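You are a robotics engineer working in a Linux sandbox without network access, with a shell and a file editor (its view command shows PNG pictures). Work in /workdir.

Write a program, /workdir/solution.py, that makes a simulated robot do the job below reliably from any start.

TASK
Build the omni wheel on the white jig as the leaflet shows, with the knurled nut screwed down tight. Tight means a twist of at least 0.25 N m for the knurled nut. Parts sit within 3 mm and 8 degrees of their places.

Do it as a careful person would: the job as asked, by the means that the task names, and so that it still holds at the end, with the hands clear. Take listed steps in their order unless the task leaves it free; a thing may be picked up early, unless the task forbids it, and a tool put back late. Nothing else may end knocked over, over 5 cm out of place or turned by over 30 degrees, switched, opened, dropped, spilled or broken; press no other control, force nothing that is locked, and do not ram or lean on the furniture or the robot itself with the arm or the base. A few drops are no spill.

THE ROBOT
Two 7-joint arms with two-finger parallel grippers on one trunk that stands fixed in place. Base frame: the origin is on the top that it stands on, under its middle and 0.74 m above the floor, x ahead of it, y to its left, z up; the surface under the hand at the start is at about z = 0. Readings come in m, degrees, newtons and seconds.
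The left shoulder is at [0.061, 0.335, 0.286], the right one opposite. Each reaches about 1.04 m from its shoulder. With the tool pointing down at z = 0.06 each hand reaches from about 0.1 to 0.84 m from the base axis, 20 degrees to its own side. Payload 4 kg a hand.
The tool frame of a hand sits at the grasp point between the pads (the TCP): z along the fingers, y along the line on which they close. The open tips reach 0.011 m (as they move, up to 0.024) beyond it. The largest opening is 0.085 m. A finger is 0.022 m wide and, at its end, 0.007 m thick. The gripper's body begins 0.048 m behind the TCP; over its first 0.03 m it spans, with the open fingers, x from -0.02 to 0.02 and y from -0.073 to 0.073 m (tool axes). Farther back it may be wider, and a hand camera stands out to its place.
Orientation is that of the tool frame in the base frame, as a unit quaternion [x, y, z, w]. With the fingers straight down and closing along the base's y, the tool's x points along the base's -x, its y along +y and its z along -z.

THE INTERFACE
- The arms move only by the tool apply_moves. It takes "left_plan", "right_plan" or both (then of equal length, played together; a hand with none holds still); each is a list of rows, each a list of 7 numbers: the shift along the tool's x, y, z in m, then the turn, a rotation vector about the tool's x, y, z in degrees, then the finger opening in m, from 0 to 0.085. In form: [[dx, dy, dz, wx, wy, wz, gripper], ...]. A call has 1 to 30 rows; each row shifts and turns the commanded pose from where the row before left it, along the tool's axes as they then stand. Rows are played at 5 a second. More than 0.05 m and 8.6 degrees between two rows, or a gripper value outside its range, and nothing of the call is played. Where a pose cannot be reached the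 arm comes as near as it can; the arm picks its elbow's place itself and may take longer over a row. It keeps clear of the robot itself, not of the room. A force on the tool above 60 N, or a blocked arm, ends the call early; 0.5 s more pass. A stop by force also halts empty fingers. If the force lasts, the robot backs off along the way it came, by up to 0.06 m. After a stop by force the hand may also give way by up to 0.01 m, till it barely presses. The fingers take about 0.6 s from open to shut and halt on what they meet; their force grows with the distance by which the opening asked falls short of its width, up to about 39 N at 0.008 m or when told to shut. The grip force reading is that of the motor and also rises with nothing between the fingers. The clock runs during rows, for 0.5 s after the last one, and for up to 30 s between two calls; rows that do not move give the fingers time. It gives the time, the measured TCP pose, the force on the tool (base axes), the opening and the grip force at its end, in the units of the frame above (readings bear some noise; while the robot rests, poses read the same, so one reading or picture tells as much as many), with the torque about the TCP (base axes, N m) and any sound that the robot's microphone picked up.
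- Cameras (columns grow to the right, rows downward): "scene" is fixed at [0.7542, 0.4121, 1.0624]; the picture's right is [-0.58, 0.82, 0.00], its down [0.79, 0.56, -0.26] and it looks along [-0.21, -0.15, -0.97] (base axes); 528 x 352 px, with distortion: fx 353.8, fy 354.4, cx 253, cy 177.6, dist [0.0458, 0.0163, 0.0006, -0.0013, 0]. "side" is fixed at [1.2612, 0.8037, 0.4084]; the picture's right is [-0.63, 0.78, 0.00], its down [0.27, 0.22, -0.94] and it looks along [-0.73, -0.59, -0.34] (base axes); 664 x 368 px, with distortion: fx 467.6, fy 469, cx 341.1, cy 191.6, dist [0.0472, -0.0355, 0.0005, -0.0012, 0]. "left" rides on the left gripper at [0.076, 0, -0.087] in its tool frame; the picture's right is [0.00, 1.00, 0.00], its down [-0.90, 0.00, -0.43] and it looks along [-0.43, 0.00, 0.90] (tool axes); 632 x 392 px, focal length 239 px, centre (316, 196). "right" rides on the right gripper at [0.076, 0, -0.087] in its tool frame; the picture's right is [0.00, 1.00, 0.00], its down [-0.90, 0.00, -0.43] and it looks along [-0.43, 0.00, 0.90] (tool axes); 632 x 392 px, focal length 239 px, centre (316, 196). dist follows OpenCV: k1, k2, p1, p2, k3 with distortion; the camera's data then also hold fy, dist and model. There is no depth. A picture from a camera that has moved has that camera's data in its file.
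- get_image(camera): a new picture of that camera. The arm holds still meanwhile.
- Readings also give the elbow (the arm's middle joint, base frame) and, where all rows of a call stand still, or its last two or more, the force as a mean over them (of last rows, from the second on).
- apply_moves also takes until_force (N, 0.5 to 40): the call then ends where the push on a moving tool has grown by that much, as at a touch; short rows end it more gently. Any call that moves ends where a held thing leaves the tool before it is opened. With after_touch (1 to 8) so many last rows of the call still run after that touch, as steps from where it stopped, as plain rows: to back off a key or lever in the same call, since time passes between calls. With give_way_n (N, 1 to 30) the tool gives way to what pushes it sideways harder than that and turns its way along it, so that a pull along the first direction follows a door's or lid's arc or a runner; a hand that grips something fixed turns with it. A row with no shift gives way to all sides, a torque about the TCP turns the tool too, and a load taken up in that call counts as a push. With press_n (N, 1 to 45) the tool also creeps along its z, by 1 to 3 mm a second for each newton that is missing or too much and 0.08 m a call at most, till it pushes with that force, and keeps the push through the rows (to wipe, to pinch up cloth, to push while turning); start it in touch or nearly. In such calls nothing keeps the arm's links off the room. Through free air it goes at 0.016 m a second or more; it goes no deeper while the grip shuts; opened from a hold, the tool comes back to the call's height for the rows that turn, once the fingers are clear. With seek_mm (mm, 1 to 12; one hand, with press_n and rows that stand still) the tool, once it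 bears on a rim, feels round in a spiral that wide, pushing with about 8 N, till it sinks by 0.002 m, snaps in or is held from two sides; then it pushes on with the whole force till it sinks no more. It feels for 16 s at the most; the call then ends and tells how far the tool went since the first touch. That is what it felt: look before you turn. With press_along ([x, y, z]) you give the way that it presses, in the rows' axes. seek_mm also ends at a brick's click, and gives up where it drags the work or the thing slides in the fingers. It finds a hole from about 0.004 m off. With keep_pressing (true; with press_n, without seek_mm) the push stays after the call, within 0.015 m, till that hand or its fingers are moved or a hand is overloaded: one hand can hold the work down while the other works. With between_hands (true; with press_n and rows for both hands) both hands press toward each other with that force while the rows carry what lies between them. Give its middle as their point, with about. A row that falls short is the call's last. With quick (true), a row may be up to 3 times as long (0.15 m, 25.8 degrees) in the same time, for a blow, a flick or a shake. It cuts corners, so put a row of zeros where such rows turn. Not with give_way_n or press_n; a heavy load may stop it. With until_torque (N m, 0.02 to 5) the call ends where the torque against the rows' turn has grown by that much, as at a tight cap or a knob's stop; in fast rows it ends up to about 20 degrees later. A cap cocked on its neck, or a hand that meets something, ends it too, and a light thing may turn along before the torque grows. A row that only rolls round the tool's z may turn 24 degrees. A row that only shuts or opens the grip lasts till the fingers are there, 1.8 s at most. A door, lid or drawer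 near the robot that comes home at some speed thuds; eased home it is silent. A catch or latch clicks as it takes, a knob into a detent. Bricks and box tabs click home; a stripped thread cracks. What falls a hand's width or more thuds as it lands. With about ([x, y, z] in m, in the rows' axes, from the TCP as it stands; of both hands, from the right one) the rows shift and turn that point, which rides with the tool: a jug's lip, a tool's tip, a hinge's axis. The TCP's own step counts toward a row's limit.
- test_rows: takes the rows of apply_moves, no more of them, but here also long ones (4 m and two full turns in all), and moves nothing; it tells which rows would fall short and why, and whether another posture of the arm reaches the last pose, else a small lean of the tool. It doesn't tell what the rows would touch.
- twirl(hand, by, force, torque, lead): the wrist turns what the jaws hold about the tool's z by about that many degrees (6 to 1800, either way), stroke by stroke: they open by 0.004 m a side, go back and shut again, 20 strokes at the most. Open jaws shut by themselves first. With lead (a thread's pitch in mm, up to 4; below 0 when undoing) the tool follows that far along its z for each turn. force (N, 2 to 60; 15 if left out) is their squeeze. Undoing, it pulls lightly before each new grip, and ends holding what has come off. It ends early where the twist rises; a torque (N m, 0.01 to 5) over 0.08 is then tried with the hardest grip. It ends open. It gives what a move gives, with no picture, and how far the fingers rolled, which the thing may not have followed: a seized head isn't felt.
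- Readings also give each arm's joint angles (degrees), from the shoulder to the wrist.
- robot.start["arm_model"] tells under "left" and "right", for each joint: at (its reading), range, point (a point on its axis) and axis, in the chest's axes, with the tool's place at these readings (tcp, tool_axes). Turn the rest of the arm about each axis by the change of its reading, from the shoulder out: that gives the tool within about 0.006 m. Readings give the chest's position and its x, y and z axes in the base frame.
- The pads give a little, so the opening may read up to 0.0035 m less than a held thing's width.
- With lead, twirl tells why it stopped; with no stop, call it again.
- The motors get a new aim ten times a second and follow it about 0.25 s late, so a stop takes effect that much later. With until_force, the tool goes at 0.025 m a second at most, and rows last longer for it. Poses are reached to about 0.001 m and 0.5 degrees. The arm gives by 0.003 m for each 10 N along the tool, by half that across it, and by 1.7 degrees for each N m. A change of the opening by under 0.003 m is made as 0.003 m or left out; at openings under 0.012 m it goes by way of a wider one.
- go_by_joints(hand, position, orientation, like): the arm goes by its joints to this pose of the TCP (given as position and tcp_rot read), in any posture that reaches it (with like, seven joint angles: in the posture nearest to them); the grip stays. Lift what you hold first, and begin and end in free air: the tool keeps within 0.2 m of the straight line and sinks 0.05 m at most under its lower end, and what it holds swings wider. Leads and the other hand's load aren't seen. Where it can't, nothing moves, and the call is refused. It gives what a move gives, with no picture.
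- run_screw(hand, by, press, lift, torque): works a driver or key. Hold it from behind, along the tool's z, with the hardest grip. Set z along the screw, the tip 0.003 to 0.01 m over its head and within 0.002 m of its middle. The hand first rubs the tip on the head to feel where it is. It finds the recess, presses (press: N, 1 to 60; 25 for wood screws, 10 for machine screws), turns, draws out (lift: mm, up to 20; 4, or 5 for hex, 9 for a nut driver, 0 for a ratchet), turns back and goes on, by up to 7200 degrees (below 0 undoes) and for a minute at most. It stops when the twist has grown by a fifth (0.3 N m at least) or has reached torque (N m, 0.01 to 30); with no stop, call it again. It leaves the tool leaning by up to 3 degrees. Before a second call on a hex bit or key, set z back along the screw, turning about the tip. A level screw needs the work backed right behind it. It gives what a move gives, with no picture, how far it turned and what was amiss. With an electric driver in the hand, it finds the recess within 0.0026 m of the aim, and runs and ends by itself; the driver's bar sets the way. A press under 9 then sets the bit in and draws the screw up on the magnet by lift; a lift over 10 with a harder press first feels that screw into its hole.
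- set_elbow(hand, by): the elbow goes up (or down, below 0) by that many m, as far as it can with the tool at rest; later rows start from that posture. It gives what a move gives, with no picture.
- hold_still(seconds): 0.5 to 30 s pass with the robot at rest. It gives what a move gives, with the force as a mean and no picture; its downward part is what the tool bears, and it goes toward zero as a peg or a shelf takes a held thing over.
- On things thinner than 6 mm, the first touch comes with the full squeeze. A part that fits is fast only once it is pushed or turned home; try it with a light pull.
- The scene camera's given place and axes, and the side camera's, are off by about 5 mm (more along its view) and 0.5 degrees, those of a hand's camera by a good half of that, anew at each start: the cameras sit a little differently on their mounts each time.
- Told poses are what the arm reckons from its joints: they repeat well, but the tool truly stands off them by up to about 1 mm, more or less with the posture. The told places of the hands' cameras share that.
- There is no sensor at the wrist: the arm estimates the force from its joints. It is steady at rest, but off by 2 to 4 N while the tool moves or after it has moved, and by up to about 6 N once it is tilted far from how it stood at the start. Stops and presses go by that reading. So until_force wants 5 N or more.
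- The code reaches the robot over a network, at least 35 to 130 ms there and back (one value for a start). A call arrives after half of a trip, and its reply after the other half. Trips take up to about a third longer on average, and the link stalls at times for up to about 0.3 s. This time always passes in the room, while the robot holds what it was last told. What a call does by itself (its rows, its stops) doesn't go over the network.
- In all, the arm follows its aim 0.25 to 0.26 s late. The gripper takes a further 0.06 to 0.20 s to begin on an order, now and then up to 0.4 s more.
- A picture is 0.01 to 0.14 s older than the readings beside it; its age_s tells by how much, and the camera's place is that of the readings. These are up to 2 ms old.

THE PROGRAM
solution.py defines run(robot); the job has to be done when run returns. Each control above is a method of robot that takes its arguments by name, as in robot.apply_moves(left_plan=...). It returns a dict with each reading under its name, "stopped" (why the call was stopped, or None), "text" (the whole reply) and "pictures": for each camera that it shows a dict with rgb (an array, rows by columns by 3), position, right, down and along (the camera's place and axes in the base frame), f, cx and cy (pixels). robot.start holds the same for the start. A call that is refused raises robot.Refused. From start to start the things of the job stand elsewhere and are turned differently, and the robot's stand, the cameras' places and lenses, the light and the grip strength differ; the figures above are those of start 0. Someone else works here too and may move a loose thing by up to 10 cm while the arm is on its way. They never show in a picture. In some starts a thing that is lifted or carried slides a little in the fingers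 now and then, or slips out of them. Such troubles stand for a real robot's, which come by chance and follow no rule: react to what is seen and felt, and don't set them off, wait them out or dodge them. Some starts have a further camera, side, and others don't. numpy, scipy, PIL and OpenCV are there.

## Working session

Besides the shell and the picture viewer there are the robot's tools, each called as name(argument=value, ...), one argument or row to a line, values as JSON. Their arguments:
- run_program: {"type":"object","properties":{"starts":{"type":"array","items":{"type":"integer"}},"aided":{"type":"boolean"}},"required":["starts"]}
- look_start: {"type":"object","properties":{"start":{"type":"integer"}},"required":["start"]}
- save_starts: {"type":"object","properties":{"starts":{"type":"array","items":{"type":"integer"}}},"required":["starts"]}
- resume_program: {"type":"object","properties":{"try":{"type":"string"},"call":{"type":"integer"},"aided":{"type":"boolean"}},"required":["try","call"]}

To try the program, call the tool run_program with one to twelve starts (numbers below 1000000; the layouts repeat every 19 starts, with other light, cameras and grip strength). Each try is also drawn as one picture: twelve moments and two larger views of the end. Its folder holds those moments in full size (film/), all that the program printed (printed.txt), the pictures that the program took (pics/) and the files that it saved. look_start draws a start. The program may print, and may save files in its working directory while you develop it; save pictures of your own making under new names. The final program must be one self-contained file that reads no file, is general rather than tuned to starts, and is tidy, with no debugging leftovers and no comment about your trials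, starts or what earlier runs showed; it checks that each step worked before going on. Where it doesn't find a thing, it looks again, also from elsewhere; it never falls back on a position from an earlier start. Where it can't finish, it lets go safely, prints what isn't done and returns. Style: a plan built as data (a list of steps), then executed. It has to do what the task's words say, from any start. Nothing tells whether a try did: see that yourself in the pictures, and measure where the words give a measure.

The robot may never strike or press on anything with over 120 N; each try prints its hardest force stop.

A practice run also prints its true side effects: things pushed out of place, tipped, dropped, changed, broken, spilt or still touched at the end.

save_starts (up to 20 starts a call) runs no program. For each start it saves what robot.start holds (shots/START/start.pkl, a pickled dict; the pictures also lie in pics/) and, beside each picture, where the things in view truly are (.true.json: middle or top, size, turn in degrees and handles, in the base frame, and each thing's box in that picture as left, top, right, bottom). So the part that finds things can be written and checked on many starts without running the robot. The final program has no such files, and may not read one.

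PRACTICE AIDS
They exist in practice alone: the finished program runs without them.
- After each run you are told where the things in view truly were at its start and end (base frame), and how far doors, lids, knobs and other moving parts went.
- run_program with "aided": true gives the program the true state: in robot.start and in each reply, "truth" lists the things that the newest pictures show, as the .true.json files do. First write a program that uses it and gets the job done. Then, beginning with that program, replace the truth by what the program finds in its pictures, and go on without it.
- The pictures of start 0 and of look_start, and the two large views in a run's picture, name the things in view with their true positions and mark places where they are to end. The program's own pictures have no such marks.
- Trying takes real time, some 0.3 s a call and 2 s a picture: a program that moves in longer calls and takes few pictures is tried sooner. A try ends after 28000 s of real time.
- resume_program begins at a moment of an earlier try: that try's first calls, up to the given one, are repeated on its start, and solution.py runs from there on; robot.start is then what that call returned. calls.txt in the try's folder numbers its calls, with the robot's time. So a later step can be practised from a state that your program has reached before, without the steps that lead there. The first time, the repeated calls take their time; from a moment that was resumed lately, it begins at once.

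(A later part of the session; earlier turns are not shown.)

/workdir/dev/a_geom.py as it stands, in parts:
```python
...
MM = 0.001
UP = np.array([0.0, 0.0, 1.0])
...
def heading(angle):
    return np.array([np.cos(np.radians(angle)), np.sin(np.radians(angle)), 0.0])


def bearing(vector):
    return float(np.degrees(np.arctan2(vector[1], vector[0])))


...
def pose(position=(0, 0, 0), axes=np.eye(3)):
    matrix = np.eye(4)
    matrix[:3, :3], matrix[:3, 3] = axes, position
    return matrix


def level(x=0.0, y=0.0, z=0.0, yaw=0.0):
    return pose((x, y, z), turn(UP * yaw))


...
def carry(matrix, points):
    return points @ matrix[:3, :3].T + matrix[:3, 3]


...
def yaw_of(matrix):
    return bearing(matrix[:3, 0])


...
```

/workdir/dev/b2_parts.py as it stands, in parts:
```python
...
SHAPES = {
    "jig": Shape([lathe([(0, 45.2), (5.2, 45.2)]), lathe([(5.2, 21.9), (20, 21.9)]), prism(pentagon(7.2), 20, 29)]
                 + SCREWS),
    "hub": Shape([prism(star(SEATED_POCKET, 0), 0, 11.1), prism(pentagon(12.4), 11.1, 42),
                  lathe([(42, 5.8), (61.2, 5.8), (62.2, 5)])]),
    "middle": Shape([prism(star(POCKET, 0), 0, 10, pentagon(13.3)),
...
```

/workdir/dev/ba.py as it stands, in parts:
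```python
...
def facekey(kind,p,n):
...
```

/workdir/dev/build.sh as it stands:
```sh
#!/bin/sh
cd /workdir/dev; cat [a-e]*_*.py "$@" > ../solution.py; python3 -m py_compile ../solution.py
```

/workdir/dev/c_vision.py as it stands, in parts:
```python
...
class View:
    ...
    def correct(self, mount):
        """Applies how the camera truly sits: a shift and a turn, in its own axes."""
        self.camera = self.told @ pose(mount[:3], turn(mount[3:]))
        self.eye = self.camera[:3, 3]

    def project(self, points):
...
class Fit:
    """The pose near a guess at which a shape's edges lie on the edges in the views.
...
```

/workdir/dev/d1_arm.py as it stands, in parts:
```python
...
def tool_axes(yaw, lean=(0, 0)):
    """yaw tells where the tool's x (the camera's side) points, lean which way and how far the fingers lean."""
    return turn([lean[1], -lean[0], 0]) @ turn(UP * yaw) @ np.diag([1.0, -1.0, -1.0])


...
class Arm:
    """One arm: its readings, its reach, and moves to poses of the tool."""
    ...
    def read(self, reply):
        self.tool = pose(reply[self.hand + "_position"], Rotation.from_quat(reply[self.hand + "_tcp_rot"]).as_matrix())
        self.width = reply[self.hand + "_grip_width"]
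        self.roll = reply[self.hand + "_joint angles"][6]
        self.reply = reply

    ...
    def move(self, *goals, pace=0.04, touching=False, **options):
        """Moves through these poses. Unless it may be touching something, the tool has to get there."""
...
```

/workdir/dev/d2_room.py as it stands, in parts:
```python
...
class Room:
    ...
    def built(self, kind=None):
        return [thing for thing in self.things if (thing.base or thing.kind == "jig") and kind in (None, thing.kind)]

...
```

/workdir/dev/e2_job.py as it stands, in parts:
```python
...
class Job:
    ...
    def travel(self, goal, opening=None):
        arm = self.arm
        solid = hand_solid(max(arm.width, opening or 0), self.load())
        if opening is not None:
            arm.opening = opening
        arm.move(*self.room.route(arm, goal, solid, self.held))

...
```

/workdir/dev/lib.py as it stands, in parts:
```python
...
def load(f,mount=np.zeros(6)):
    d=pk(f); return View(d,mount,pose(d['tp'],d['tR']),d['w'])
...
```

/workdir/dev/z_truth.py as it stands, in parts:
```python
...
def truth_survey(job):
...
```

```bash
cd /workdir; ls runs/008_start6 | head -30; ls runs/008_start6/pics | head; head -c 5000 runs/008_start6/printed.txt; echo; head -20 runs/008_start6/calls.txt; cat dev/ba.py dev/fake.py
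```

```text
calls.txt
film
film.png
nut_a.pkl
pics
printed.txt
solution.py
v001.pkl
v001_calibrate_jig.fit
v002.pkl
v002_calibrate_jig.fit
v003.pkl
v003_calibrate_jig.fit
v004.pkl
v004_calibrate_jig.fit
v005.pkl
v005_calibrate_jig.fit
v006.pkl
v006_calibrate_jig.fit
v007.pkl
v007_measure_middle.fit
v008.pkl
v008_held_middle.fit
v009.pkl
v009_measure_hub.fit
v010.pkl
v010_held_hub.fit
v010_measure_jig.fit
v011.pkl
v011_measure_hub.fit
000_left.json
000_left.png
000_right.json
000_right.png
000_scene.json
000_scene.png
000_side.json
000_side.png
004_left.json
004_left.png
10 rollers
  v1 calibrate jig [507.3 203.4   5.8] yaw -179.9 d [-0.   0.   0.  -0.1 -0.   0. ] q 0.67 n 517
  v2 calibrate jig [505.4 204.4   6.5] yaw -179.9 d [-1.9  1.1  0.7 -0.3 -0.1 -0. ] q 0.64 n 530
  v3 calibrate jig [509.6 202.6   5.2] yaw -179.9 d [ 2.2 -0.7 -0.5 -0.4 -0.1  0. ] q 0.63 n 528
  v4 calibrate jig [506.6 200.1   4.5] yaw -179.9 d [-0.6 -3.4 -1.3  0.1  0.5  0. ] q 0.66 n 517
  v5 calibrate jig [506.  200.4   5.4] yaw -179.9 d [-1.2 -2.9 -0.3 -0.2  0.2  0.1] q 0.72 n 336
  v6 calibrate jig [504.1 200.2   5.7] yaw -179.9 d [-3.2 -3.3 -0.   0.1  0.2  0.1] q 0.70 n 507
  v1 calibrate jig [505.8 202.5   1.9] yaw -180.0 d [ 0.1  0.6  1.9  0.1  0.  -0. ] q 0.67 n 517
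  v2 calibrate jig [504.2 203.    1.7] yaw 179.9 d [-1.5  1.2  1.7  0.  -0.1 -0.1] q 0.64 n 527
  v3 calibrate jig [507.8 201.9   2. ] yaw -179.9 d [2.2 0.1 2.  0.  0.1 0. ] q 0.63 n 528
  v4 calibrate jig [505.9 201.7   0.4] yaw -179.9 d [ 0.2 -0.1  0.4  0.1  0.2  0. ] q 0.66 n 517
  v5 calibrate jig [505.3 201.9   2.4] yaw -180.0 d [-0.4  0.   2.4 -0.1 -0.1 -0. ] q 0.71 n 336
  v6 calibrate jig [505.6 201.2   1.7] yaw -179.9 d [-0.  -0.6  1.7 -0.   0.   0. ] q 0.70 n 507
mount [-0.15  1.64  3.92  0.59 -0.3  -0.04] [505.67 201.84   0.  ] -179.96627530058197
STEP hub on the jig
  v7 measure middle [471.   87.3   1.4] yaw 165.9 d [-0.1  0.7  1.4  0.   0.  -0.1] q 0.58 n 1537
    down 0.008 () err [0.1 0.2 0.1] F [-0.7, -0.4, 0.6] w 0.0704 t 23.5 
    down 0.0 () err [ 0.   0.8 -0.2] F [-0.9, -0.2, 0.2] w 0.0704 t 24.5 
    gripped middle (0,) err [0.4 0.4 0.1] F [-1.5, 0.2, -0.7] w 0.046 t 26.4 [  4  51 -41  98  44  48  56]
  v8 held middle [471.8  88.2  40. ] yaw 165.8 d [-1.7  0.5  1.5  0.1  0.4  0.1] q 0.55 n 1156
    lower 3 () err [-0.  -0.4 -0.2] F [-1.0, 0.0, -0.5] w 0.0456 t 32.1 
    lower 0 () err [ 0.6 -0.7  1.2] F [-1.1, -0.1, 1.8] w 0.0456 t 33.1 
    let go middle () err [ 0.5 -0.6  0.1] F [-1.3, -0.1, 1.1] w 0.054 t 34.3 [  9  52 -43  98  46  49  55]
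  v9 measure hub [489.9 317.5   1.1] yaw -150.8 d [1.7 0.8 1.1 0.  0.  0.2] q 0.62 n 1061
    down 0.008 () err [-0. -0.  0.] F [-0.8, -0.8, -0.2] w 0.0492 t 41.5 
    down 0.0 () err [-0.1 -0.2  0. ] F [-1.0, 0.0, -0.5] w 0.0492 t 42.5 
    gripped hub (0,) err [-0.3 -0.2 -0.1] F [-1.5, 0.3, 3.0] w 0.0292 t 43.8 [-23  44 -37 108  40  42  59]
  v10 held hub [505.7 201.5  44.7] yaw 179.8 d [-0.5  0.4  0.3  0.   0.1  0.2] q 0.53 n 720
  v10 measure jig [505.3 202.    0.5] yaw -179.9 d [ 0.3 -0.2  0.5  0.  -0.   0.1] q 0.60 n 179
    lower 6 () err [0.3 0.2 0.1] F [-1.8, -1.2, -2.2] w 0.0292 t 50.1 
    lower 0 () err [0.1 0.1 0.1] F [-1.0, -1.1, -0.6] w 0.0292 t 51.2 
    let go hub () err [0.  0.1 0. ] F [-1.0, -1.0, 0.8] w 0.0416 t 52.4 [-12  48 -46 100  43  51  73]
  v11 measure hub [505.5 201.4  21.6] yaw -180.0 d [-0.1  0.5  1.1  0.2 -0.  -0.1] q 0.53 n 1032
   TRUE hub plate [0.507, 0.202, 0.051] -180.0 0 [0.02, 0.083]
STEP roller 1 in the hub
  v12 measure roller [365.2 175.4  18.1] yaw 0.2 d [0.2 0.4 0.1 0.  0.  0.2] q 0.54 n 139
    down 0.008 () err [-0.6  0.1 -0.3] F [0.3, 1.1, 0.5] w 0.0304 t 59.2 
    down 0.0 () err [0.2 0.1 0.5] F [-0.1, 0.3, 0.9] w 0.0304 t 60.2 
    gripped roller (0,) err [0.2 0.2 0.3] F [-0.2, 0.4, 1.1] w 0.0232 t 61.4 [  5  37 -30 125  41  28  22]
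  v13 held roller [455.4 200.7  75.3] yaw 0.0 d [ 0.6  0.1 -0.6  0.  -0.1  0. ] q 0.61 n 88
  v13 measure hub [504.7 200.9  21.2] yaw 180.0 d [ 0.8  0.5 -0.5  0.   0.  -0. ] q 0.52 n 825
    lower 9 () err [-0.3  0.   0.2] F [-0.8, -0.6, -0.3] w 0.0232 t 67.7 
    lower 3 () err [ 0.2  0.2 -0. ] F [-0.6, -1.0, -0.7] w 0.0232 t 68.8 
    lower 0 () err [-0.2  0.  -0.2] F [-1.0, -1.4, -0.7] w 0.0232 t 69.8 
    let go roller () err [-0.1  0.  -0.1] F [-1.0, -1.4, -0.4] w 0.0292 t 71.0 [ 23  32   0 130  77   7 -10]
  v14 measure hub [504.3 200.7  21.3] yaw 180.0 d [0.5 0.2 0.1 0.  0.1 0. ] q 0.56 n 928
  v14 measure roller [454.5 200.2  29.4] yaw 179.8 d [ 0.1  0.5  0.  -0.2  0.  -0.2] q 0.70 n 113
   seat miss [0.1  0.54 0.02]
   TRUE wheel roller [0.454, 0.201, 0.028] -180.0 90 [0.014, 0.042]
STEP roller 2 in the hub
  v15 measure roller [365.4 259.3  18.1] yaw 0.7 d [0.4 0.3 0.1 0.  0.  0.7] q 0.57 n 138
    down 0.008 () err [ 0.2 -0.  -0.1] F [-0.8, 0.2, 1.3] w 0.0292 t 77.8 
    down 0.0 () err [-0.6  0.2 -0.4] F [-0.5, -0.7, 1.4] w 0.0292 t 78.7 
    gripped roller (0,) err [ 0.1  0.4 -0.1] F [-0.9, -0.8, 0.2] w 0.0236 t 79.9 [-11  36 -32 130  47  25  29]
  v16 held roller [489.6 152.8  74.5] yaw 71.6 d [ 0.4  0.4 -0.5  0.  -0.2  0.3] q 0.55 n 89
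  v16 measure hub [506.  200.   21.5] yaw 180.0 d [-1.7  0.8  0.2 -0.1  0.1 -0. ] q 0.60 n 813
    lower 9 () err [ 0.3 -0.1  0.6] F [-0.3, 0.0, 2.1] w 0.0236 t 88.9 
    lower 3 () err [-0.3  0.1 -0.2] F [-0.5, 0.5, -0.3] w 0.0236 t 90.3 
    lower 0 () err [ 0.1 -0.1 -0.4] F [-0.2, 0.1, 0.1] w 0.0236 t 91.2 
    let go roller () err [ 0.2 -0.1 -0.1] F [0.0, 0.3, 0.4] w 0.03 t 92.4 [ 26  45 -12  98  36  49 -44]
  v17 measure hub [506.3 199.9  21.
1 2.2 s apply_moves
2 6.1 s apply_moves
3 6.2 s get_image
4 7.8 s apply_moves
5 7.9 s get_image
6 10.3 s apply_moves
7 10.4 s get_image
8 13.6 s apply_moves
9 13.6 s get_image
10 15.1 s apply_moves
11 15.1 s get_image
12 18.5 s apply_moves
13 18.6 s get_image
14 21.1 s apply_moves
15 21.2 s get_image
16 22.4 s apply_moves
17 23.5 s apply_moves
18 24.5 s apply_moves
19 26.4 s apply_moves
20 27.5 s apply_moves
import sys; sys.path.insert(0,'dev')
from lib import *
import scipy.sparse as sp
G=[('jig','jig',level(0.5057,0.202,0,180)),('hub','hub',level(0.492,0.316,0,-148)),('mid','middle',level(0.469,0.089,0,163)),('cov','cover',level(0.720,0.246,0,-145))]
def facekey(kind,p,n):
    p=p*1000
    if kind=='roller':
        r=np.hypot(p[0],p[2]); nr=(n[0]*p[0]+n[2]*p[2])/r
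        if abs(n[1])>0.9: return (kind,'end',round(abs(p[1]),1))
        return (kind,'r',round(r/1.0))
    if abs(n[2])>0.9: return (kind,'z',round(p[2],1),int(np.sign(n[2])))
    r=np.hypot(p[0],p[1]); nr=(n[0]*p[0]+n[1]*p[1])/r
    if kind in('washer','nut') or (kind=='jig' and (r>40 or 21<r<23)) or (kind=='hub' and r<7): return (kind,'r',round(r))
    if kind=='jig' and r>30: return (kind,'screw')
    d=n[0]*p[0]+n[1]*p[1]; a=wrap(bearing(n),72)
    return (kind,'f',round(abs(a)),round(d,1))
def ba(groups,c,gamma=1.0,faces=True,rounds=3,verbose=True,freef=False,zprior=0.3):
    Vs=[];poses=[]
    for files,kind,g in groups:
        V=[load(f,c) for f in files]
        for v in V:
            if gamma!=1: v.rgb=(255*(v.rgb/255)**gamma*(128/255)**(1-gamma)).astype(np.float32)
        Vs.append(V); poses.append(Fit(V,SHAPES[kind],g,[3,3,1,0.01,0.01,4]).pose)
    keys={}; obs=[]
    for gi,((files,kind,g),V) in enumerate(zip(groups,Vs)):
        S=SHAPES[kind]; idx={tuple(p):i for i,p in enumerate(S.points)}
        for v in V:
            f=Fit([v],S,poses[gi],[.7,.7,.7,0.3,0.3,.5]); e=f.edges[0]; ok=f.weight>0.25
            ii=np.array([idx[tuple(p)] for p in e.local[ok]])
            D=np.zeros((len(ii),2,3)); K=np.zeros((len(ii),2),int)
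            for j,i in enumerate(ii):
                a,b=S.face_a[i],S.face_b[i]
                K[j]=[keys.setdefault(facekey(kind,S.points[i],n),len(keys)) for n in (a,b)]
                D[j]=np.linalg.pinv(np.array([a,b]),rcond=0.2).T
            obs.append((gi,v,e.local[ok],(e.pixels+e.across*f.target[:,None])[ok],e.across[ok],np.sqrt(f.weight[ok]),D,K))
    nk=len(keys); ng=len(groups)
    def res(x,parts=False):
        m=x[:6]*[MM,MM,MM,1,1,1]; P=x[7:7+4*ng].reshape(-1,4); o=x[7+4*ng:]; out=[]
        for gi,v,L,T,A,w,D,K in obs:
            v.correct(m); f0=v.focal.copy(); v.focal=f0*(1+x[6]/100)
            W=level(*P[gi,:3]*MM,P[gi,3])
            out.append(((v.project(carry(W,L+(D*o[K][...,None]).sum(1)*MM))-T)*A).sum(1)*w); v.focal=f0
        if parts: return out
        zs=np.array([g[2][2,3]*1000 for g in groups])
        return np.r_[np.concatenate(out),x[:3]/3,x[3:6]/0.3,x[6]*(1 if freef else 1e3),(P[:,2]-zs)/zprior,o*(1.0 if faces else 1e3)]
    x0=np.r_[c[:3]*1000,c[3:],0,np.concatenate([[*p[:3,3]*1000,yaw_of(p)] for p in poses]),np.zeros(nk)]
    r=least_squares(res,x0,loss='soft_l1',f_scale=0.3,x_scale='jac',max_nfev=12); x=r.x
    pr=res(x,True)
    print('gamma',gamma,'rms',np.sqrt((np.concatenate(pr)**2).mean()).round(3),'mount',x[:7].round(2)); print(x[7:7+4*ng].reshape(-1,4).round(2).tolist())
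    if verbose:
        print([round(float(np.sqrt((p**2).mean())),2) for p in pr])
        cnt=np.bincount(np.concatenate([o[7].ravel() for o in obs]),minlength=nk)
        print('; '.join(f"{' '.join(map(str,k))}: {x[7+4*ng+i]:+.2f} ({cnt[i]})" for k,i in sorted(keys.items(),key=lambda t:str(t[0])) if cnt[i]>25))
    return x
if __name__=='__main__':
    c=np.load('dev/c6.npy')[:6]; c[3:]=np.degrees(c[3:])
    groups=[(sorted(glob.glob(f'runs/004_start6/{n}*.pkl')),k,g) for n,k,g in G]
    for gm in (1.0,2.2): ba(groups,c,gm)
    ba(groups,c,1.0,freef=True,verbose=False)
# dry run of the planner without a robot
import sys; sys.path.insert(0,'dev')
from lib import *
exec(open('dev/z_truth.py').read())
class R: pass
def mk(s):
    r=R(); r.start=pickle.load(open(f'shots/{s}/start.pkl','rb')); T=[]
    for f in glob.glob(f'shots/{s}/pics/*.true.json'):
        for t in json.load(open(f))['things']:
            if t['centre'] not in [u['centre'] for u in T]: T.append(t)
    r.start['truth']=T; job=Job(r); job.arm=Arm(r,truth_survey(job)); return job
if __name__=='__main__':
  for s in range(19):
    job=mk(s); t=time.time(); out=[]
    for k in ('hub','middle','cover','washer','nut'):
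        th=job.room.loose(k)[0]; tool,tilt=job.best_grasp(th); out.append((k,tilt))
        if tool is not None:
            try: out.append(len(job.room.route(job.arm,backed(tool,0.06),hand_solid(0.07))))
            except Trouble as e: out.append('NOWAY')
    for i in range(10):
        try: th=job.choose('roller')
        except Trouble as e: out.append('X'); break
        out.append(job.best_grasp(th)[1]); job.room.things.remove(th)
    print(s,out,'%.1fs'%(time.time()-t))
```

```bash
cd /workdir; ls shots/6 shots/6/pics; cat shots/6/pics/000_left.json; cat shots/6/pics/000_scene.json; cat shots/6/pics/000_scene.true.json | head -c 2500; tail -c 2500 runs/008_start6/printed.txt
```

```text
shots/6:
pics
start.pkl

shots/6/pics:
000_left.json
000_left.png
000_left.true.json
000_right.json
000_right.png
000_right.true.json
000_scene.json
000_scene.png
000_scene.true.json
000_side.json
000_side.png
000_side.true.json
{"position": [0.4257, 0.5659, 0.3553], "right": [0.0011, 1.0, 0.0014], "down": [0.9029, -0.0016, 0.4298], "along": [0.4298, 0.0008, -0.9029], "f": 239.3, "cx": 316.0, "cy": 196.0, "age_s": 0.035}{"position": [0.8231, 0.6899, 1.366], "right": [-0.8551, 0.5185, 0.0], "down": [0.4717, 0.7779, -0.4151], "along": [-0.2152, -0.3549, -0.9098], "f": 482.7, "cx": 253.0, "cy": 177.6, "fy": 483.6, "dist": [0.0458, 0.0163, 0.0006, -0.0013, 0], "model": "radial", "age_s": 0.097}{"time_s": 0.0, "things": [{"name": "hub plate", "centre": [0.491, 0.319, 0.031], "size": [0.118, 0.122, 0.062], "yaw": -151.0, "tilt": 0, "foot_top_z": [0.0, 0.063], "box": [263, 193, 304, 231]}, {"name": "middle plate", "centre": [0.471, 0.088, 0.013], "size": [0.121, 0.122, 0.025], "yaw": 166.0, "tilt": 0, "foot_top_z": [0.0, 0.025], "box": [230, 131, 269, 168]}, {"name": "cover plate", "centre":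 [0.72, 0.247, 0.004], "size": [0.118, 0.122, 0.008], "yaw": -148.0, "tilt": 0, "foot_top_z": [0.0, 0.008], "box": [184, 213, 226, 253]}, {"name": "thrust washer", "centre": [0.872, 0.147, 0.004], "size": [0.042, 0.042, 0.008], "yaw": 16.0, "tilt": 0, "foot_top_z": [0.0, 0.008], "box": [135, 222, 150, 236]}, {"name": "wheel roller", "centre": [0.365, 0.259, 0.018], "size": [0.024, 0.024, 0.047], "yaw": 180.0, "tilt": 90, "foot_top_z": [0.005, 0.032], "box": [302, 169, 313, 182]}, {"name": "wheel roller", "centre": [0.312, 0.259, 0.018], "size": [0.024, 0.024, 0.047], "yaw": 180.0, "tilt": 90, "foot_top_z": [0.005, 0.032], "box": [316, 161, 327, 173]}, {"name": "wheel roller", "centre": [0.261, 0.259, 0.018], "size": [0.024, 0.024, 0.047], "yaw": 180.0, "tilt": 90, "foot_top_z": [0.005, 0.032], "box": [329, 153, 340, 166]}, {"name": "wheel roller", "centre": [0.208, 0.259, 0.018], "size": [0.024, 0.024, 0.047], "yaw": 180.0, "tilt": 90, "foot_top_z": [0.005, 0.032], "box": [344, 145, 354, 158]}, {"name": "wheel roller", "centre": [0.156, 0.259, 0.018], "size": [0.024, 0.024, 0.047], "yaw": 180.0, "tilt": 90, "foot_top_z": [0.005, 0.032], "box": [357, 138, 368, 150]}, {"name": "wheel roller", "centre": [0.365, 0.175, 0.018], "size": [0.024, 0.024, 0.047], "yaw": 180.0, "tilt": 90, "foot_top_z": [0.005, 0.032], "box": [287, 148, 298, 160]}, {"name": "wheel roller", "centre": [0.312, 0.175, 0.018], "size": [0.024, 0.024, 0.047], "yaw": 180.0, "tilt": 90, "foot_top_z": [0.005, 0.032], "box": [301, 141, 312, 153]}, {"name": "wheel roller", "centre": [0.261, 0.175, 0.018], "size": [0.024, 0.024, 0.047], "yaw": 180.0, "tilt": 90, "foot_top_z": [0.005, 0.032], "box": [314, 133, 325, 145]}, {"name": "wheel roller", "centre": [0.208, 0.175, 0.018], "size": [0.024, 0.024, 0.047], "yaw":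 180.0, "tilt": 90, "foot_top_z": [0.005, 0.032], "box": [329, 126, 339, 138]}, {"name": "wheel roller", "centre": [0.156, 0.175, 0.018], "size": [0.024, 0.024, 0.047], "yaw": 180.0, "tilt": 90, "foot_top_z": [0.005, 0.032], "box": [341, 118, 352, 130]}, {"name": "knurled nut", "centre": [0.9 err [ 1.  -1.4  3.5] F [1.7, -1.5, 3.0] w 0.0376 t 487.3 
None
    roll 1 () err [ 0.3 -1.9  3.2] F [-0.2, -4.3, 3.9] w 0.0376 t 489.2 
None
    roll 1 () err [-0.4 -0.7  2.9] F [-1.0, -0.8, 2.4] w 0.0368 t 491.0 
t: 554.5
left_position: [0.5056, 0.2016, 0.1008]
left_tcp_rot: [0.403, 0.915, -0.001, -0.004]
left_force: [-0.5, 1.4, 0.6]
left_mean force: [-0.46, 1.26, 0.58]
left_wrist_torque: [-0.38, -0.15, 0.08]
left_grip_width: 0.0552
left_grip_force: 0.0
left_joint angles: [-18.1, 50.6, -59.1, 97.9, 48.7, 61.6, 170.1]
left_elbow: [0.3629, 0.438, 0.557]
right_position: [0.3754, -0.1696, 0.4503]
right_tcp_rot: [0.0, 1.0, 0.0, -0.001]
right_force: [-0.4, 0.0, -1.0]
right_mean force: [-0.56, -0.07, -0.93]
right_wrist_torque: [0.04, 0.04, -0.07]
right_grip_width: 0.0852
right_grip_force: 0.1
right_joint angl
    twirl 0 () err [-0.5 -1.4 -0.7] F [-0.5, 1.4, 0.6] w 0.0552 t 554.5 
t: 614.1
left_position: [0.5056, 0.2017, 0.097]
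left_tcp_rot: [0.401, 0.916, 0.002, 0.003]
left_force: [-1.1, -0.2, -0.9]
left_mean force: [-1.16, 0.07, -0.93]
left_wrist_torque: [-0.19, -0.05, 0.05]
left_grip_width: 0.0552
left_grip_force: 0.0
left_joint angles: [-17.9, 50.1, -58.0, 99.0, 49.1, 59.8, 169.3]
left_elbow: [0.3611, 0.436, 0.5599]
right_position: [0.3753, -0.1697, 0.4503]
right_tcp_rot: [0.0, 1.0, 0.0, -0.001]
right_force: [-0.7, -0.1, -0.8]
right_mean force: [-0.8, -0.08, -0.9]
right_wrist_torque: [0.04, 0.0, -0.07]
right_grip_width: 0.0852
right_grip_force: 0.2
right_joint angle
    twirl 1 () err [-0.5 -1.3 -4.5] F [-1.1, -0.2, -0.9] w 0.0552 t 614.1 
t: 662.2
left_position: [0.5056, 0.2018, 0.0949]
left_tcp_rot: [-0.421, 0.907, 0.001, 0.003]
left_force: [-0.2, -0.6, 0.1]
left_mean force: [-0.23, -0.53, 0.07]
left_wrist_torque: [-0.17, 0.06, -0.07]
left_grip_width: 0.0552
left_grip_force: 0.0
left_joint angles: [-5.8, 40.5, -34.2, 99.6, 29.4, 48.9, 88.5]
left_elbow: [0.3281, 0.3637, 0.6079]
right_position: [0.3754, -0.1696, 0.4503]
right_tcp_rot: [0.0, 1.0, 0.0, -0.001]
right_force: [-0.8, 0.1, -1.0]
right_mean force: [-0.75, 0.04, -0.96]
right_wrist_torque: [0.03, -0.03, -0.07]
right_grip_width: 0.0852
right_grip_force: 0.0
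right_joint ang
    twirl 2 () err [-0.5 -1.2 -6.6] F [-0.2, -0.6, 0.1] w 0.0552 t 662.2 
    let go nut () err [0. 0. 0.] F [-0.1, -0.6, 0.1] w 0.0652 t 663.4 [ -6  40 -34 100  29  49  88]
  v66 measure nut [505.5 202.   72.6] yaw -160.2 d [ 1.2  0.  -1.5  0.1 -0.2  0.1] q 0.51 n 127
   TRUE knurled nut [0.505, 0.202, 0.079] 67.0 0 [0.072, 0.086]
```

```bash
cd /workdir/dev; cat > z_cal.py <<'EOF'
exec_src = None
def run(robot):
    job = Job(robot)
    hand = truth_survey(job)
    job.arm = arm = Arm(robot, hand); idle = Arm(robot, "right" if hand == "left" else "left")
    idle.move(pose((0.376, 0.17 * idle.side, 0.45), idle.tool[:3, :3]))
    (jig,) = job.room.built("jig")
    ahead = bearing(jig.place - arm.shoulder); n = 0
    for yaw, height, beyond, side in ((90, 0.1, 0, 0), (90, 0.1, -0.14, 0), (90, 0.1, 0.14, 0), (90, 0.06, 0, 0), (90, 0.2, 0, 0), (90, 0.1, 0, 0.07), (90, 0.1, 0, -0.06),
                                (0, 0.12, 0.02, 0), (0, 0.12, -0.09, 0), (0, 0.1, 0, 0.13), (0, 0.06, 0, 0), (-90, 0.1, 0, 0), (-90, 0.1, 0.13, 0), (-90, 0.1, -0.13, 0), (-90, 0.06, 0, 0)):
        job.travel(pose(jig.place + UP * height + heading(ahead) * beyond + heading(ahead + 90) * side, tool_axes(ahead + yaw * arm.side)))
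        for k in range(3):
            r = robot.get_image(camera=hand); p = r["pictures"][hand]
            if n == 0 and k == 0: print([k for k in r], r["text"], {k: v for k, v in p.items() if k != "rgb"})
            pickle.dump(dict(p, tp=arm.tool[:3, 3], tR=arm.tool[:3, :3], w=arm.width), open(f"c{n:02d}_{k}.pkl", "wb"))
            print(n, k, np.round(p["position"], 4), p.get("age_s"), arm.tool[:3, 3].round(4), arm.reply["t"])
            if k < 2: arm.read(robot.hold_still(seconds=0.5 + k))
        n += 1
EOF
./build.sh z_truth.py z_cal.py
```

```text
(no output)
```

run_program(
  starts=[6],
  aided=true,
)

```text
start 6: the program ran to its end; ended at 83 s after 91 calls; force stops 0; side effects: none; picture: runs/009_start6/film.png
truly, at the start (base frame, m): hub plate middle [0.491, 0.319, 0.031], turned -151.0 degrees; middle plate middle [0.471, 0.088, 0.013], turned 166.0 degrees; cover plate middle [0.72, 0.247, 0.004], turned -148.0 degrees; thrust washer middle [0.872, 0.147, 0.004], turned 16.0 degrees; wheel roller middle [0.365, 0.259, 0.018], turned 180.0 degrees; wheel roller middle [0.312, 0.259, 0.018], turned 180.0 degrees; wheel roller middle [0.261, 0.259, 0.018], turned 180.0 degrees; wheel roller middle [0.208, 0.259, 0.018], turned 180.0 degrees; wheel roller middle [0.156, 0.259, 0.018], turned 180.0 degrees; wheel roller middle [0.365, 0.175, 0.018], turned 180.0 degrees; wheel roller middle [0.312, 0.175, 0.018], turned 180.0 degrees; wheel roller middle [0.261, 0.175, 0.018], turned 180.0 degrees; wheel roller middle [0.208, 0.175, 0.018], turned 180.0 degrees; wheel roller middle [0.156, 0.175, 0.018], turned 180.0 degrees; knurled nut middle [0.954, 0.076, 0.007], turned -49.0 degrees; leaflet middle [0.557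, -0.176, 0.133], turned -178.0 degrees
truly, at the end (base frame, m): hub plate middle [0.491, 0.319, 0.031], turned -151.0 degrees; middle plate middle [0.471, 0.088, 0.013], turned 166.0 degrees; cover plate middle [0.72, 0.247, 0.004], turned -148.0 degrees; thrust washer middle [0.872, 0.147, 0.004], turned 16.0 degrees; wheel roller middle [0.365, 0.259, 0.018], turned 180.0 degrees; wheel roller middle [0.312, 0.259, 0.018], turned 180.0 degrees; wheel roller middle [0.261, 0.259, 0.018], turned 180.0 degrees; wheel roller middle [0.208, 0.259, 0.018], turned 180.0 degrees; wheel roller middle [0.156, 0.259, 0.018], turned 180.0 degrees; wheel roller middle [0.365, 0.175, 0.018], turned 180.0 degrees; wheel roller middle [0.312, 0.175, 0.018], turned 180.0 degrees; wheel roller middle [0.261, 0.175, 0.018], turned 180.0 degrees; wheel roller middle [0.208, 0.175, 0.018], turned 180.0 degrees; wheel roller middle [0.156, 0.175, 0.018], turned 180.0 degrees; knurled nut middle [0.954, 0.076, 0.007], turned -49.0 degrees; leaflet middle [0.557, -0.176, 0.133], turned -178.0 degrees
8 0.3135 0.1866] 0.04 [0.3687 0.2406 0.1001] 12.1
1 2 [0.3908 0.3135 0.1866] 0.03 [0.3687 0.2406 0.1001] 14.2
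2 0 [0.6602 0.2314 0.1864] 0.036 [0.6374 0.1587 0.0999] 16.7
2 1 [0.6602 0.2315 0.1862] 0.049 [0.6374 0.1588 0.0996] 17.8
2 2 [0.6603 0.2315 0.1862] 0.025 [0.6374 0.1587 0.0997] 19.9
3 0 [0.5248 0.2725 0.1466] 0.033 [0.5025 0.1998 0.0598] 21.8
3 1 [0.5253 0.2724 0.1469] 0.049 [0.5029 0.1995 0.0601] 23.0
3 2 [0.5253 0.2724 0.147 ] 0.049 [0.5029 0.1996 0.0601] 25.1
4 0 [0.526  0.2729 0.287 ] 0.037 [0.5033 0.2002 0.2005] 26.8
4 1 [0.526  0.2729 0.2866] 0.03 [0.5032 0.2003 0.2   ] 27.9
4 2 [0.526  0.2729 0.2867] 0.044 [0.5032 0.2003 0.2001] 30.0
5 0 [0.5459 0.3397 0.1861] 0.045 [0.5232 0.2668 0.0993] 31.7
5 1 [0.5458 0.3397 0.186 ] 0.038 [0.5232 0.2668 0.0992] 32.8
5 2 [0.5458 0.3397 0.186 ] 0.038 [0.5232 0.2668 0.0992] 34.9
6 0 [0.508  0.2151 0.1866] 0.029 [0.4861 0.1422 0.0999] 36.9
6 1 [0.508  0.2152 0.1866] 0.045 [0.4861 0.1422 0.0999] 38.0
6 2 [0.508  0.2152 0.1866] 0.025 [0.4861 0.1422 0.0999] 40.1
7 0 [0.5968 0.1723 0.2059] 0.021 [0.5235 0.1944 0.1196] 43.5
7 1 [0.5967 0.1723 0.2059] 0.021 [0.5233 0.1943 0.1196] 44.7
7 2 [0.5967 0.1723 0.2059] 0.044 [0.5233 0.1943 0.1196] 46.8
8 0 [0.4899 0.2045 0.206 ] 0.046 [0.4163 0.2264 0.1195] 48.3
8 1 [0.4902 0.2043 0.2059] 0.049 [0.4164 0.2263 0.1195] 49.4
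8 2 [0.4901 0.2043 0.2059] 0.039 [0.4165 0.2263 0.1196] 51.5
9 0 [0.6146 0.3025 0.1863] 0.051 [0.5413 0.3244 0.0998] 53.2
9 1 [0.6142 0.3021 0.1865] 0.034 [0.5409 0.324  0.0999] 54.3
9 2 [0.6141 0.3021 0.1864] 0.024 [0.5409 0.324  0.0998] 56.4
10 0 [0.5757 0.1768 0.1466] 0.045 [0.5028 0.1998 0.0599] 58.1
10 1 [0.5757 0.177  0.1466] 0.038 [0.5026 0.2001 0.0597] 59.2
10 2 [0.5757 0.177  0.1466] 0.042 [0.5026 0.2    0.0597] 61.4
11 0 [0.481  0.1265 0.1858] 0.048 [0.503  0.1999 0.0993] 64.6
11 1 [0.481  0.1264 0.1859] 0.041 [0.503  0.1998 0.0994] 65.7
11 2 [0.481  0.1264 0.1859] 0.041 [0.503  0.1998 0.0994] 67.9
12 0 [0.6048 0.0884 0.1865] 0.043 [0.6269 0.1614 0.0998] 69.5
12 1 [0.6046 0.0887 0.1867] 0.036 [0.6267 0.1619 0.1001] 70.6
12 2 [0.6046 0.0887 0.1866] 0.049 [0.6267 0.1619 0.1   ] 72.8
13 0 [0.3559 0.1653 0.1856] 0.018 [0.3786 0.2387 0.0993] 75.2
13 1 [0.3559 0.1654 0.1856] 0.035 [0.3785 0.2387 0.0992] 76.3
13 2 [0.3559 0.1654 0.1856] 0.048 [0.3785 0.2387 0.0992] 78.4
14 0 [0.4812 0.1268 0.1458] 0.033 [0.503 0.2   0.059] 80.1
14 1 [0.481  0.127  0.1462] 0.049 [0.5028 0.2001 0.0593] 81.2
14 2 [0.4809 0.127  0.1461] 0.039 [0.5028 0.2001 0.0593] 83.3
```

```bash
cd /workdir; head -c 1500 runs/009_start6/printed.txt; cat > dev/t12.py <<'EOF'
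import sys; sys.path.insert(0,'dev')
from lib import *
c=np.load('dev/c6b.npy'); print(c)
for n in range(15):
    out=[]
    for k in range(3):
        v=load(f'runs/009_start6/c{n:02d}_{k}.pkl',c)
        f=Fit([v],SHAPES['jig'],level(0.5057,0.202,0,180),(2,2,2,0.01,0.01,1.5))
        out.append((f.pose[:3,3]*1000-[505.7,202,0]).round(1))
    print(n,*out,round(f.quality,2),f.count, v.project(np.array([0.5057,0.202,0])).round())
EOF
python3 dev/t12.py
```

```text
10 rollers
['stopped', 'text', 'taken', 'truth', 'pictures'] taken {'position': array([0.5252, 0.2728, 0.1873]), 'right': array([ 0.955 , -0.2965, -0.0027]), 'down': array([-0.2666, -0.8626,  0.4299]), 'along': array([-0.1299, -0.4099, -0.9029]), 'f': 239.3, 'cx': 316.0, 'cy': 196.0, 'age_s': 0.033}
0 0 [0.5252 0.2728 0.1873] 0.033 [0.5026 0.1998 0.1004] 6.0
0 1 [0.5251 0.2732 0.1876] 0.036 [0.5026 0.2002 0.1008] 7.1
0 2 [0.5251 0.2733 0.1875] 0.036 [0.5026 0.2002 0.1007] 9.3
1 0 [0.3905 0.3136 0.1868] 0.024 [0.3684 0.2407 0.1003] 10.9
1 1 [0.3908 0.3135 0.1866] 0.04 [0.3687 0.2406 0.1001] 12.1
1 2 [0.3908 0.3135 0.1866] 0.03 [0.3687 0.2406 0.1001] 14.2
2 0 [0.6602 0.2314 0.1864] 0.036 [0.6374 0.1587 0.0999] 16.7
2 1 [0.6602 0.2315 0.1862] 0.049 [0.6374 0.1588 0.0996] 17.8
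2 2 [0.6603 0.2315 0.1862] 0.025 [0.6374 0.1587 0.0997] 19.9
3 0 [0.5248 0.2725 0.1466] 0.033 [0.5025 0.1998 0.0598] 21.8
3 1 [0.5253 0.2724 0.1469] 0.049 [0.5029 0.1995 0.0601] 23.0
3 2 [0.5253 0.2724 0.147 ] 0.049 [0.5029 0.1996 0.0601] 25.1
4 0 [0.526  0.2729 0.287 ] 0.037 [0.5033 0.2002 0.2005] 26.8
4 1 [0.526  0.2729 0.2866] 0.03 [0.5032 0.2003 0.2   ] 27.9
4 2 [0.526  0.2729 0.2867] 0.044 [0.5032 0.2003 0.2001] 30.0
5 0 [0.5459 0.3397 0.1861] 0.045 [0.5232 0.2668 0.0993] 31.7
5 1 [0.5458 0.3397 0.186 ] 0.038 [0.5232 0.2668 0.0992] 32.8
5 2 [0.5458 0.3397 0.186 ] 0.038 [0.5232 0.2668 0.0992] 34.9
6 0 [0.508  0.2151 0.1866] 0.029 [0.4861 0.1422 0.0999] 36.9
6 1 [0.508  0.2152 0.1866] 0.045 [0.4861 0.142[-0.00033251  0.00044374  0.0056678   0.24671489 -0.28551243  0.15624087]
0 [-0.2 -0.2  0.5] [-0.2 -0.3  0.5] [-0.2 -0.2  0.4] 0.69 517 [321. 179.]
1 [-2.1  0.   0.5] [-2.2  0.   0.6] [-2.1  0.   0.4] 0.63 527 [493. 179.]
2 [ 1.6 -0.2  0.2] [ 1.7 -0.2  0.3] [ 1.8 -0.2  0.4] 0.63 528 [148. 180.]
3 [ 0.  -0.4 -0. ] [-0.2 -0.3 -0.1] [-0.2 -0.3 -0. ] 0.65 513 [320. 200.]
4 [-0.  -0.4  1.5] [-0.  -0.4  1.4] [-0.  -0.4  1.5] 0.72 517 [318. 148.]
5 [0.1 1.1 0.5] [0.1 1.1 0.6] [0.1 1.3 0.9] 0.67 531 [320. 249.]
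6 [-0.  -1.3  0.2] [-0.1 -1.3  0.1] [-0.1 -1.3  0.2] 0.74 391 [319.  99.]
7 [-0.2 -0.1 -0. ] [-0.2  0.  -0.2] [-0.2  0.  -0.2] 0.64 517 [315. 192.]
8 [-1.2  0.1  0.3] [-1.2  0.1  0.3] [-1.3  0.   0.7] 0.71 336 [313.  53.]
9 [0.3 2.4 0.7] [0.4 2.4 0.9] [0.3 2.4 0.8] 0.7 520 [474. 179.]
10 [-0.3  0.  -0.5] [-0.1 -0.1 -0.4] [-0.2 -0.  -0.5] 0.62 504 [313. 201.]
11 [ 0.1 -0.  -0.1] [ 0.  -0.  -0.1] [ 0.   0.  -0.1] 0.69 507 [314. 186.]
12 [ 1.8 -0.2  0.3] [ 1.9 -0.4  0.4] [ 1.9 -0.4  0.4] 0.69 521 [472. 185.]
13 [-2.1 -0.3  0.6] [-2.1 -0.3  0.7] [-1.9 -0.2  0.4] 0.65 519 [157. 185.]
14 [-0.  -0.4 -0.4] [ 0.1 -0.3 -0.4] [ 0.1 -0.4 -0.4] 0.68 507 [314. 209.]
```

```bash
cd /workdir; ls runs/004_start6/*.pkl | tr '\n' ' ' | sed 's#runs/004_start6/##g'; cat > dev/ba2.py <<'EOF'
import sys; sys.path.insert(0,'dev')
from lib import *
from ba import facekey
def ba2(groups,c,faces=1.0,freef=False,zprior=0.3,scale=True,verbose=True,minq=0.4):
    keys={}; obs=[]; poses=[]
    for gi,(V,kind,g,others) in enumerate(groups):
        S=SHAPES[kind]; idx={tuple(p):i for i,p in enumerate(S.points)}; P=[]
        for v in V:
            f=Fit([v],S,g,[2,2,2,0.3,0.3,1.5],others=others)
            if f.quality<minq or f.count<60: continue
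            P.append(f.pose); e=f.edges[0]; ok=f.weight>0.25
            ii=np.array([idx[tuple(p)] for p in e.local[ok]])
            D=np.zeros((len(ii),2,3)); K=np.zeros((len(ii),2),int)
            for j,i in enumerate(ii):
                a,b=S.face_a[i],S.face_b[i]
                K[j]=[keys.setdefault(facekey(kind,S.points[i],n),len(keys)) for n in (a,b)]
                D[j]=np.linalg.pinv(np.array([a,b]),rcond=0.2).T
            obs.append((gi,v,e.local[ok],(e.pixels+e.across*f.target[:,None])[ok],e.across[ok],np.sqrt(f.weight[ok]),D,K))
        print(kind,len(P),'views'); poses.append(g)
    nk=len(keys); ng=len(groups)
    def res(x,parts=False):
        m=x[:6]*[MM,MM,MM,1,1,1]; P=x[8:8+5*ng].reshape(-1,5); o=x[8+5*ng:]; out=[]
        for gi,v,L,T,A,w,D,K in obs:
            v.correct(m); f0=v.focal.copy(); v.focal=f0*(1+x[6]/100); v.bend=np.array([x[7]/100,0,0,0,1e-12])
            W=level(*P[gi,:3]*MM,P[gi,3])
            out.append(((v.project(carry(W,L*(1+P[gi,4]/100)+(D*o[K][...,None]).sum(1)*MM))-T)*A).sum(1)*w); v.focal=f0; v.bend=np.zeros(5)
        if parts: return out
        zs=np.array([g[2][2,3]*1000 for g in groups])
        return np.r_[np.concatenate(out),x[:3]/3,x[3:6]/0.3,x[6:8]*(0.1 if freef else 1e3),(P[:,2]-zs)/zprior,P[:,4]*(0.1 if scale else 1e3),o*(faces if faces else 1e3)]
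    x0=np.r_[c[:3]*1000,c[3:],0,0,np.concatenate([[*p[:3,3]*1000,yaw_of(p),0] for p in poses]),np.zeros(nk)]
    r=least_squares(res,x0,loss='soft_l1',f_scale=0.3,x_scale='jac',max_nfev=12); x=r.x
    pr=res(x,True)
    print('rms',np.sqrt((np.concatenate(pr)**2).mean()).round(3),'mount,f,k1',x[:8].round(2)); print(x[8:8+5*ng].reshape(-1,5).round(2).tolist())
    if verbose:
        print([round(float(np.sqrt((p**2).mean())),2) for p in pr])
        cnt=np.bincount(np.concatenate([o[7].ravel() for o in obs]),minlength=nk)
        print('; '.join(f"{' '.join(map(str,k))}: {x[8+5*ng+i]:+.2f} ({cnt[i]})" for k,i in sorted(keys.items(),key=lambda t:str(t[0])) if cnt[i]>25))
    return x
if __name__=='__main__':
    c=np.load('dev/c6b.npy')
    V=[load(f'runs/009_start6/c{n:02d}_2.pkl',c) for n in range(15)]
    G=[(V,'jig',level(0.5057,0.202,0,180),[]),(V,'hub',level(0.491,0.319,0,-151),[]),(V,'middle',level(0.471,0.088,0,166),[])]
    ba2(G,c,faces=0,verbose=False); ba2(G,c,faces=0,freef=True,verbose=False); ba2(G,c,faces=1.0)
EOF
time python3 dev/ba2.py
```

```text
cov0.pkl cov1.pkl cov2.pkl cov3.pkl cov4.pkl hub0.pkl hub1.pkl hub2.pkl hub3.pkl hub4.pkl hub5.pkl jig0.pkl jig1.pkl jig2.pkl jig3.pkl jig4.pkl jig5.pkl jig6.pkl jig7.pkl jig8.pkl mid0.pkl mid1.pkl mid2.pkl mid3.pkl mid4.pkl mid5.pkl mid6.pkl nut0.pkl nut1.pkl tray1.pkl tray2.pkl tray3.pkl wash0.pkl wash1.pkl jig 15 views
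hub 15 views
middle 15 views
rms 0.278 mount,f,k1 [-0.52  0.26  3.17  0.21 -0.2  -0.04 -0.01 -0.  ]
[[505.7, 201.82, -0.11, 180.04, 1.51], [489.74, 318.09, -0.58, -150.73, 1.89], [471.63, 87.55, -0.69, 165.92, 1.92]]
jig 15 views
hub 15 views
middle 15 views
rms 0.279 mount,f,k1 [-0.52  0.47  2.86  0.21 -0.2  -0.04 -0.06 -0.01]
[[505.7, 201.82, 0.34, 180.04, 1.51], [489.74, 318.09, -0.13, -150.73, 1.88], [471.63, 87.56, -0.23, 165.92, 1.92]]
jig 15 views
hub 15 views
middle 15 views
rms 0.255 mount,f,k1 [-0.53  0.3   3.1   0.21 -0.19 -0.04 -0.01 -0.  ]
[[505.71, 201.81, -0.01, 180.05, 1.74], [489.73, 318.1, -0.64, -150.72, 0.9], [471.62, 87.55, -0.17, 165.91, 1.59]]
[0.22, 0.24, 0.25, 0.24, 0.22, 0.23, 0.31, 0.3, 0.26, 0.31, 0.31, 0.26, 0.23, 0.2, 0.27, 0.26, 0.28, 0.22, 0.35, 0.25, 0.25, 0.35, 0.22, 0.24, 0.33, 0.23, 0.26, 0.24, 0.33, 0.31, 0.21, 0.26, 0.21, 0.24, 0.23, 0.23, 0.22, 0.19, 0.22, 0.34, 0.23, 0.28, 0.24, 0.22, 0.33]
hub f 0 22.4: +0.29 (700); hub f 0 46.6: +0.47 (524); hub f 0 46.7: +0.39 (228); hub f 14 4.6: +0.07 (1351); hub f 18 -17.5: -0.23 (568); hub f 18 -17.6: -0.23 (1284); hub f 18 -24.0: -0.19 (364); hub f 18 -24.1: -0.19 (295); hub f 27 59.9: +0.61 (433); hub f 36 -52.6: -0.54 (897); hub f 36 12.4: +0.22 (1348); hub f 36 59.3: +0.64 (583); hub f 7 57.7: +0.52 (857); hub r 5: +0.20 (122); hub r 6: +0.04 (473); hub z 0.0 -1: -0.54 (1091); hub z 11.1 -1: -0.42 (173); hub z 11.1 1: +0.22 (4155); hub z 42.0 -1: -1.27 (47); hub z 42.0 1: +0.51 (307); hub z 62.2 1: +0.34 (108); jig f 36 7.2: +0.06 (935); jig r 22: -0.20 (901); jig r 45: -0.09 (3332); jig screw: +0.11 (1519); jig z 0.0 -1: -0.03 (550); jig z 20.0 -1: +0.58 (200); jig z 20.0 1: -0.32 (437); jig z 29.0 1: -0.03 (443); jig z 5.2 -1: -0.85 (617); jig z 5.2 1: -0.10 (2628); jig z 6.1 1: +0.05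 (848); middle f 0 -13.3: +0.00 (876); middle f 0 -52.6: -0.07 (703); middle f 0 22.4: +0.40 (101); middle f 0 59.3: +0.28 (599); middle f 14 4.6: +0.13 (708); middle f 18 -17.5: -0.06 (1216); middle f 18 -17.6: -0.03 (1665); middle f 18 -24.0: +0.07 (274); middle f 18 -24.1: +0.05 (250); middle f 22 4.6: +0.07 (1322); middle f 27 59.9: +0.27 (487); middle f 29 57.7: +0.14 (1129); middle f 36 22.4: +0.19 (794); middle f 36 46.6: +0.12 (436); middle f 36 46.7: +0.21 (187); middle f 36 59.3: +0.31 (713); middle f 7 57.7: +0.21 (577); middle f 9 59.9: +0.24 (478); middle z 0.0 -1: -0.27 (790); middle z 10.0 -1: +0.42 (1421); middle z 10.0 1: -0.58 (2300); middle z 25.0 1: -0.31 (4484)
real	0m19.838s
user	0m30.873s
sys	0m0.519s
```

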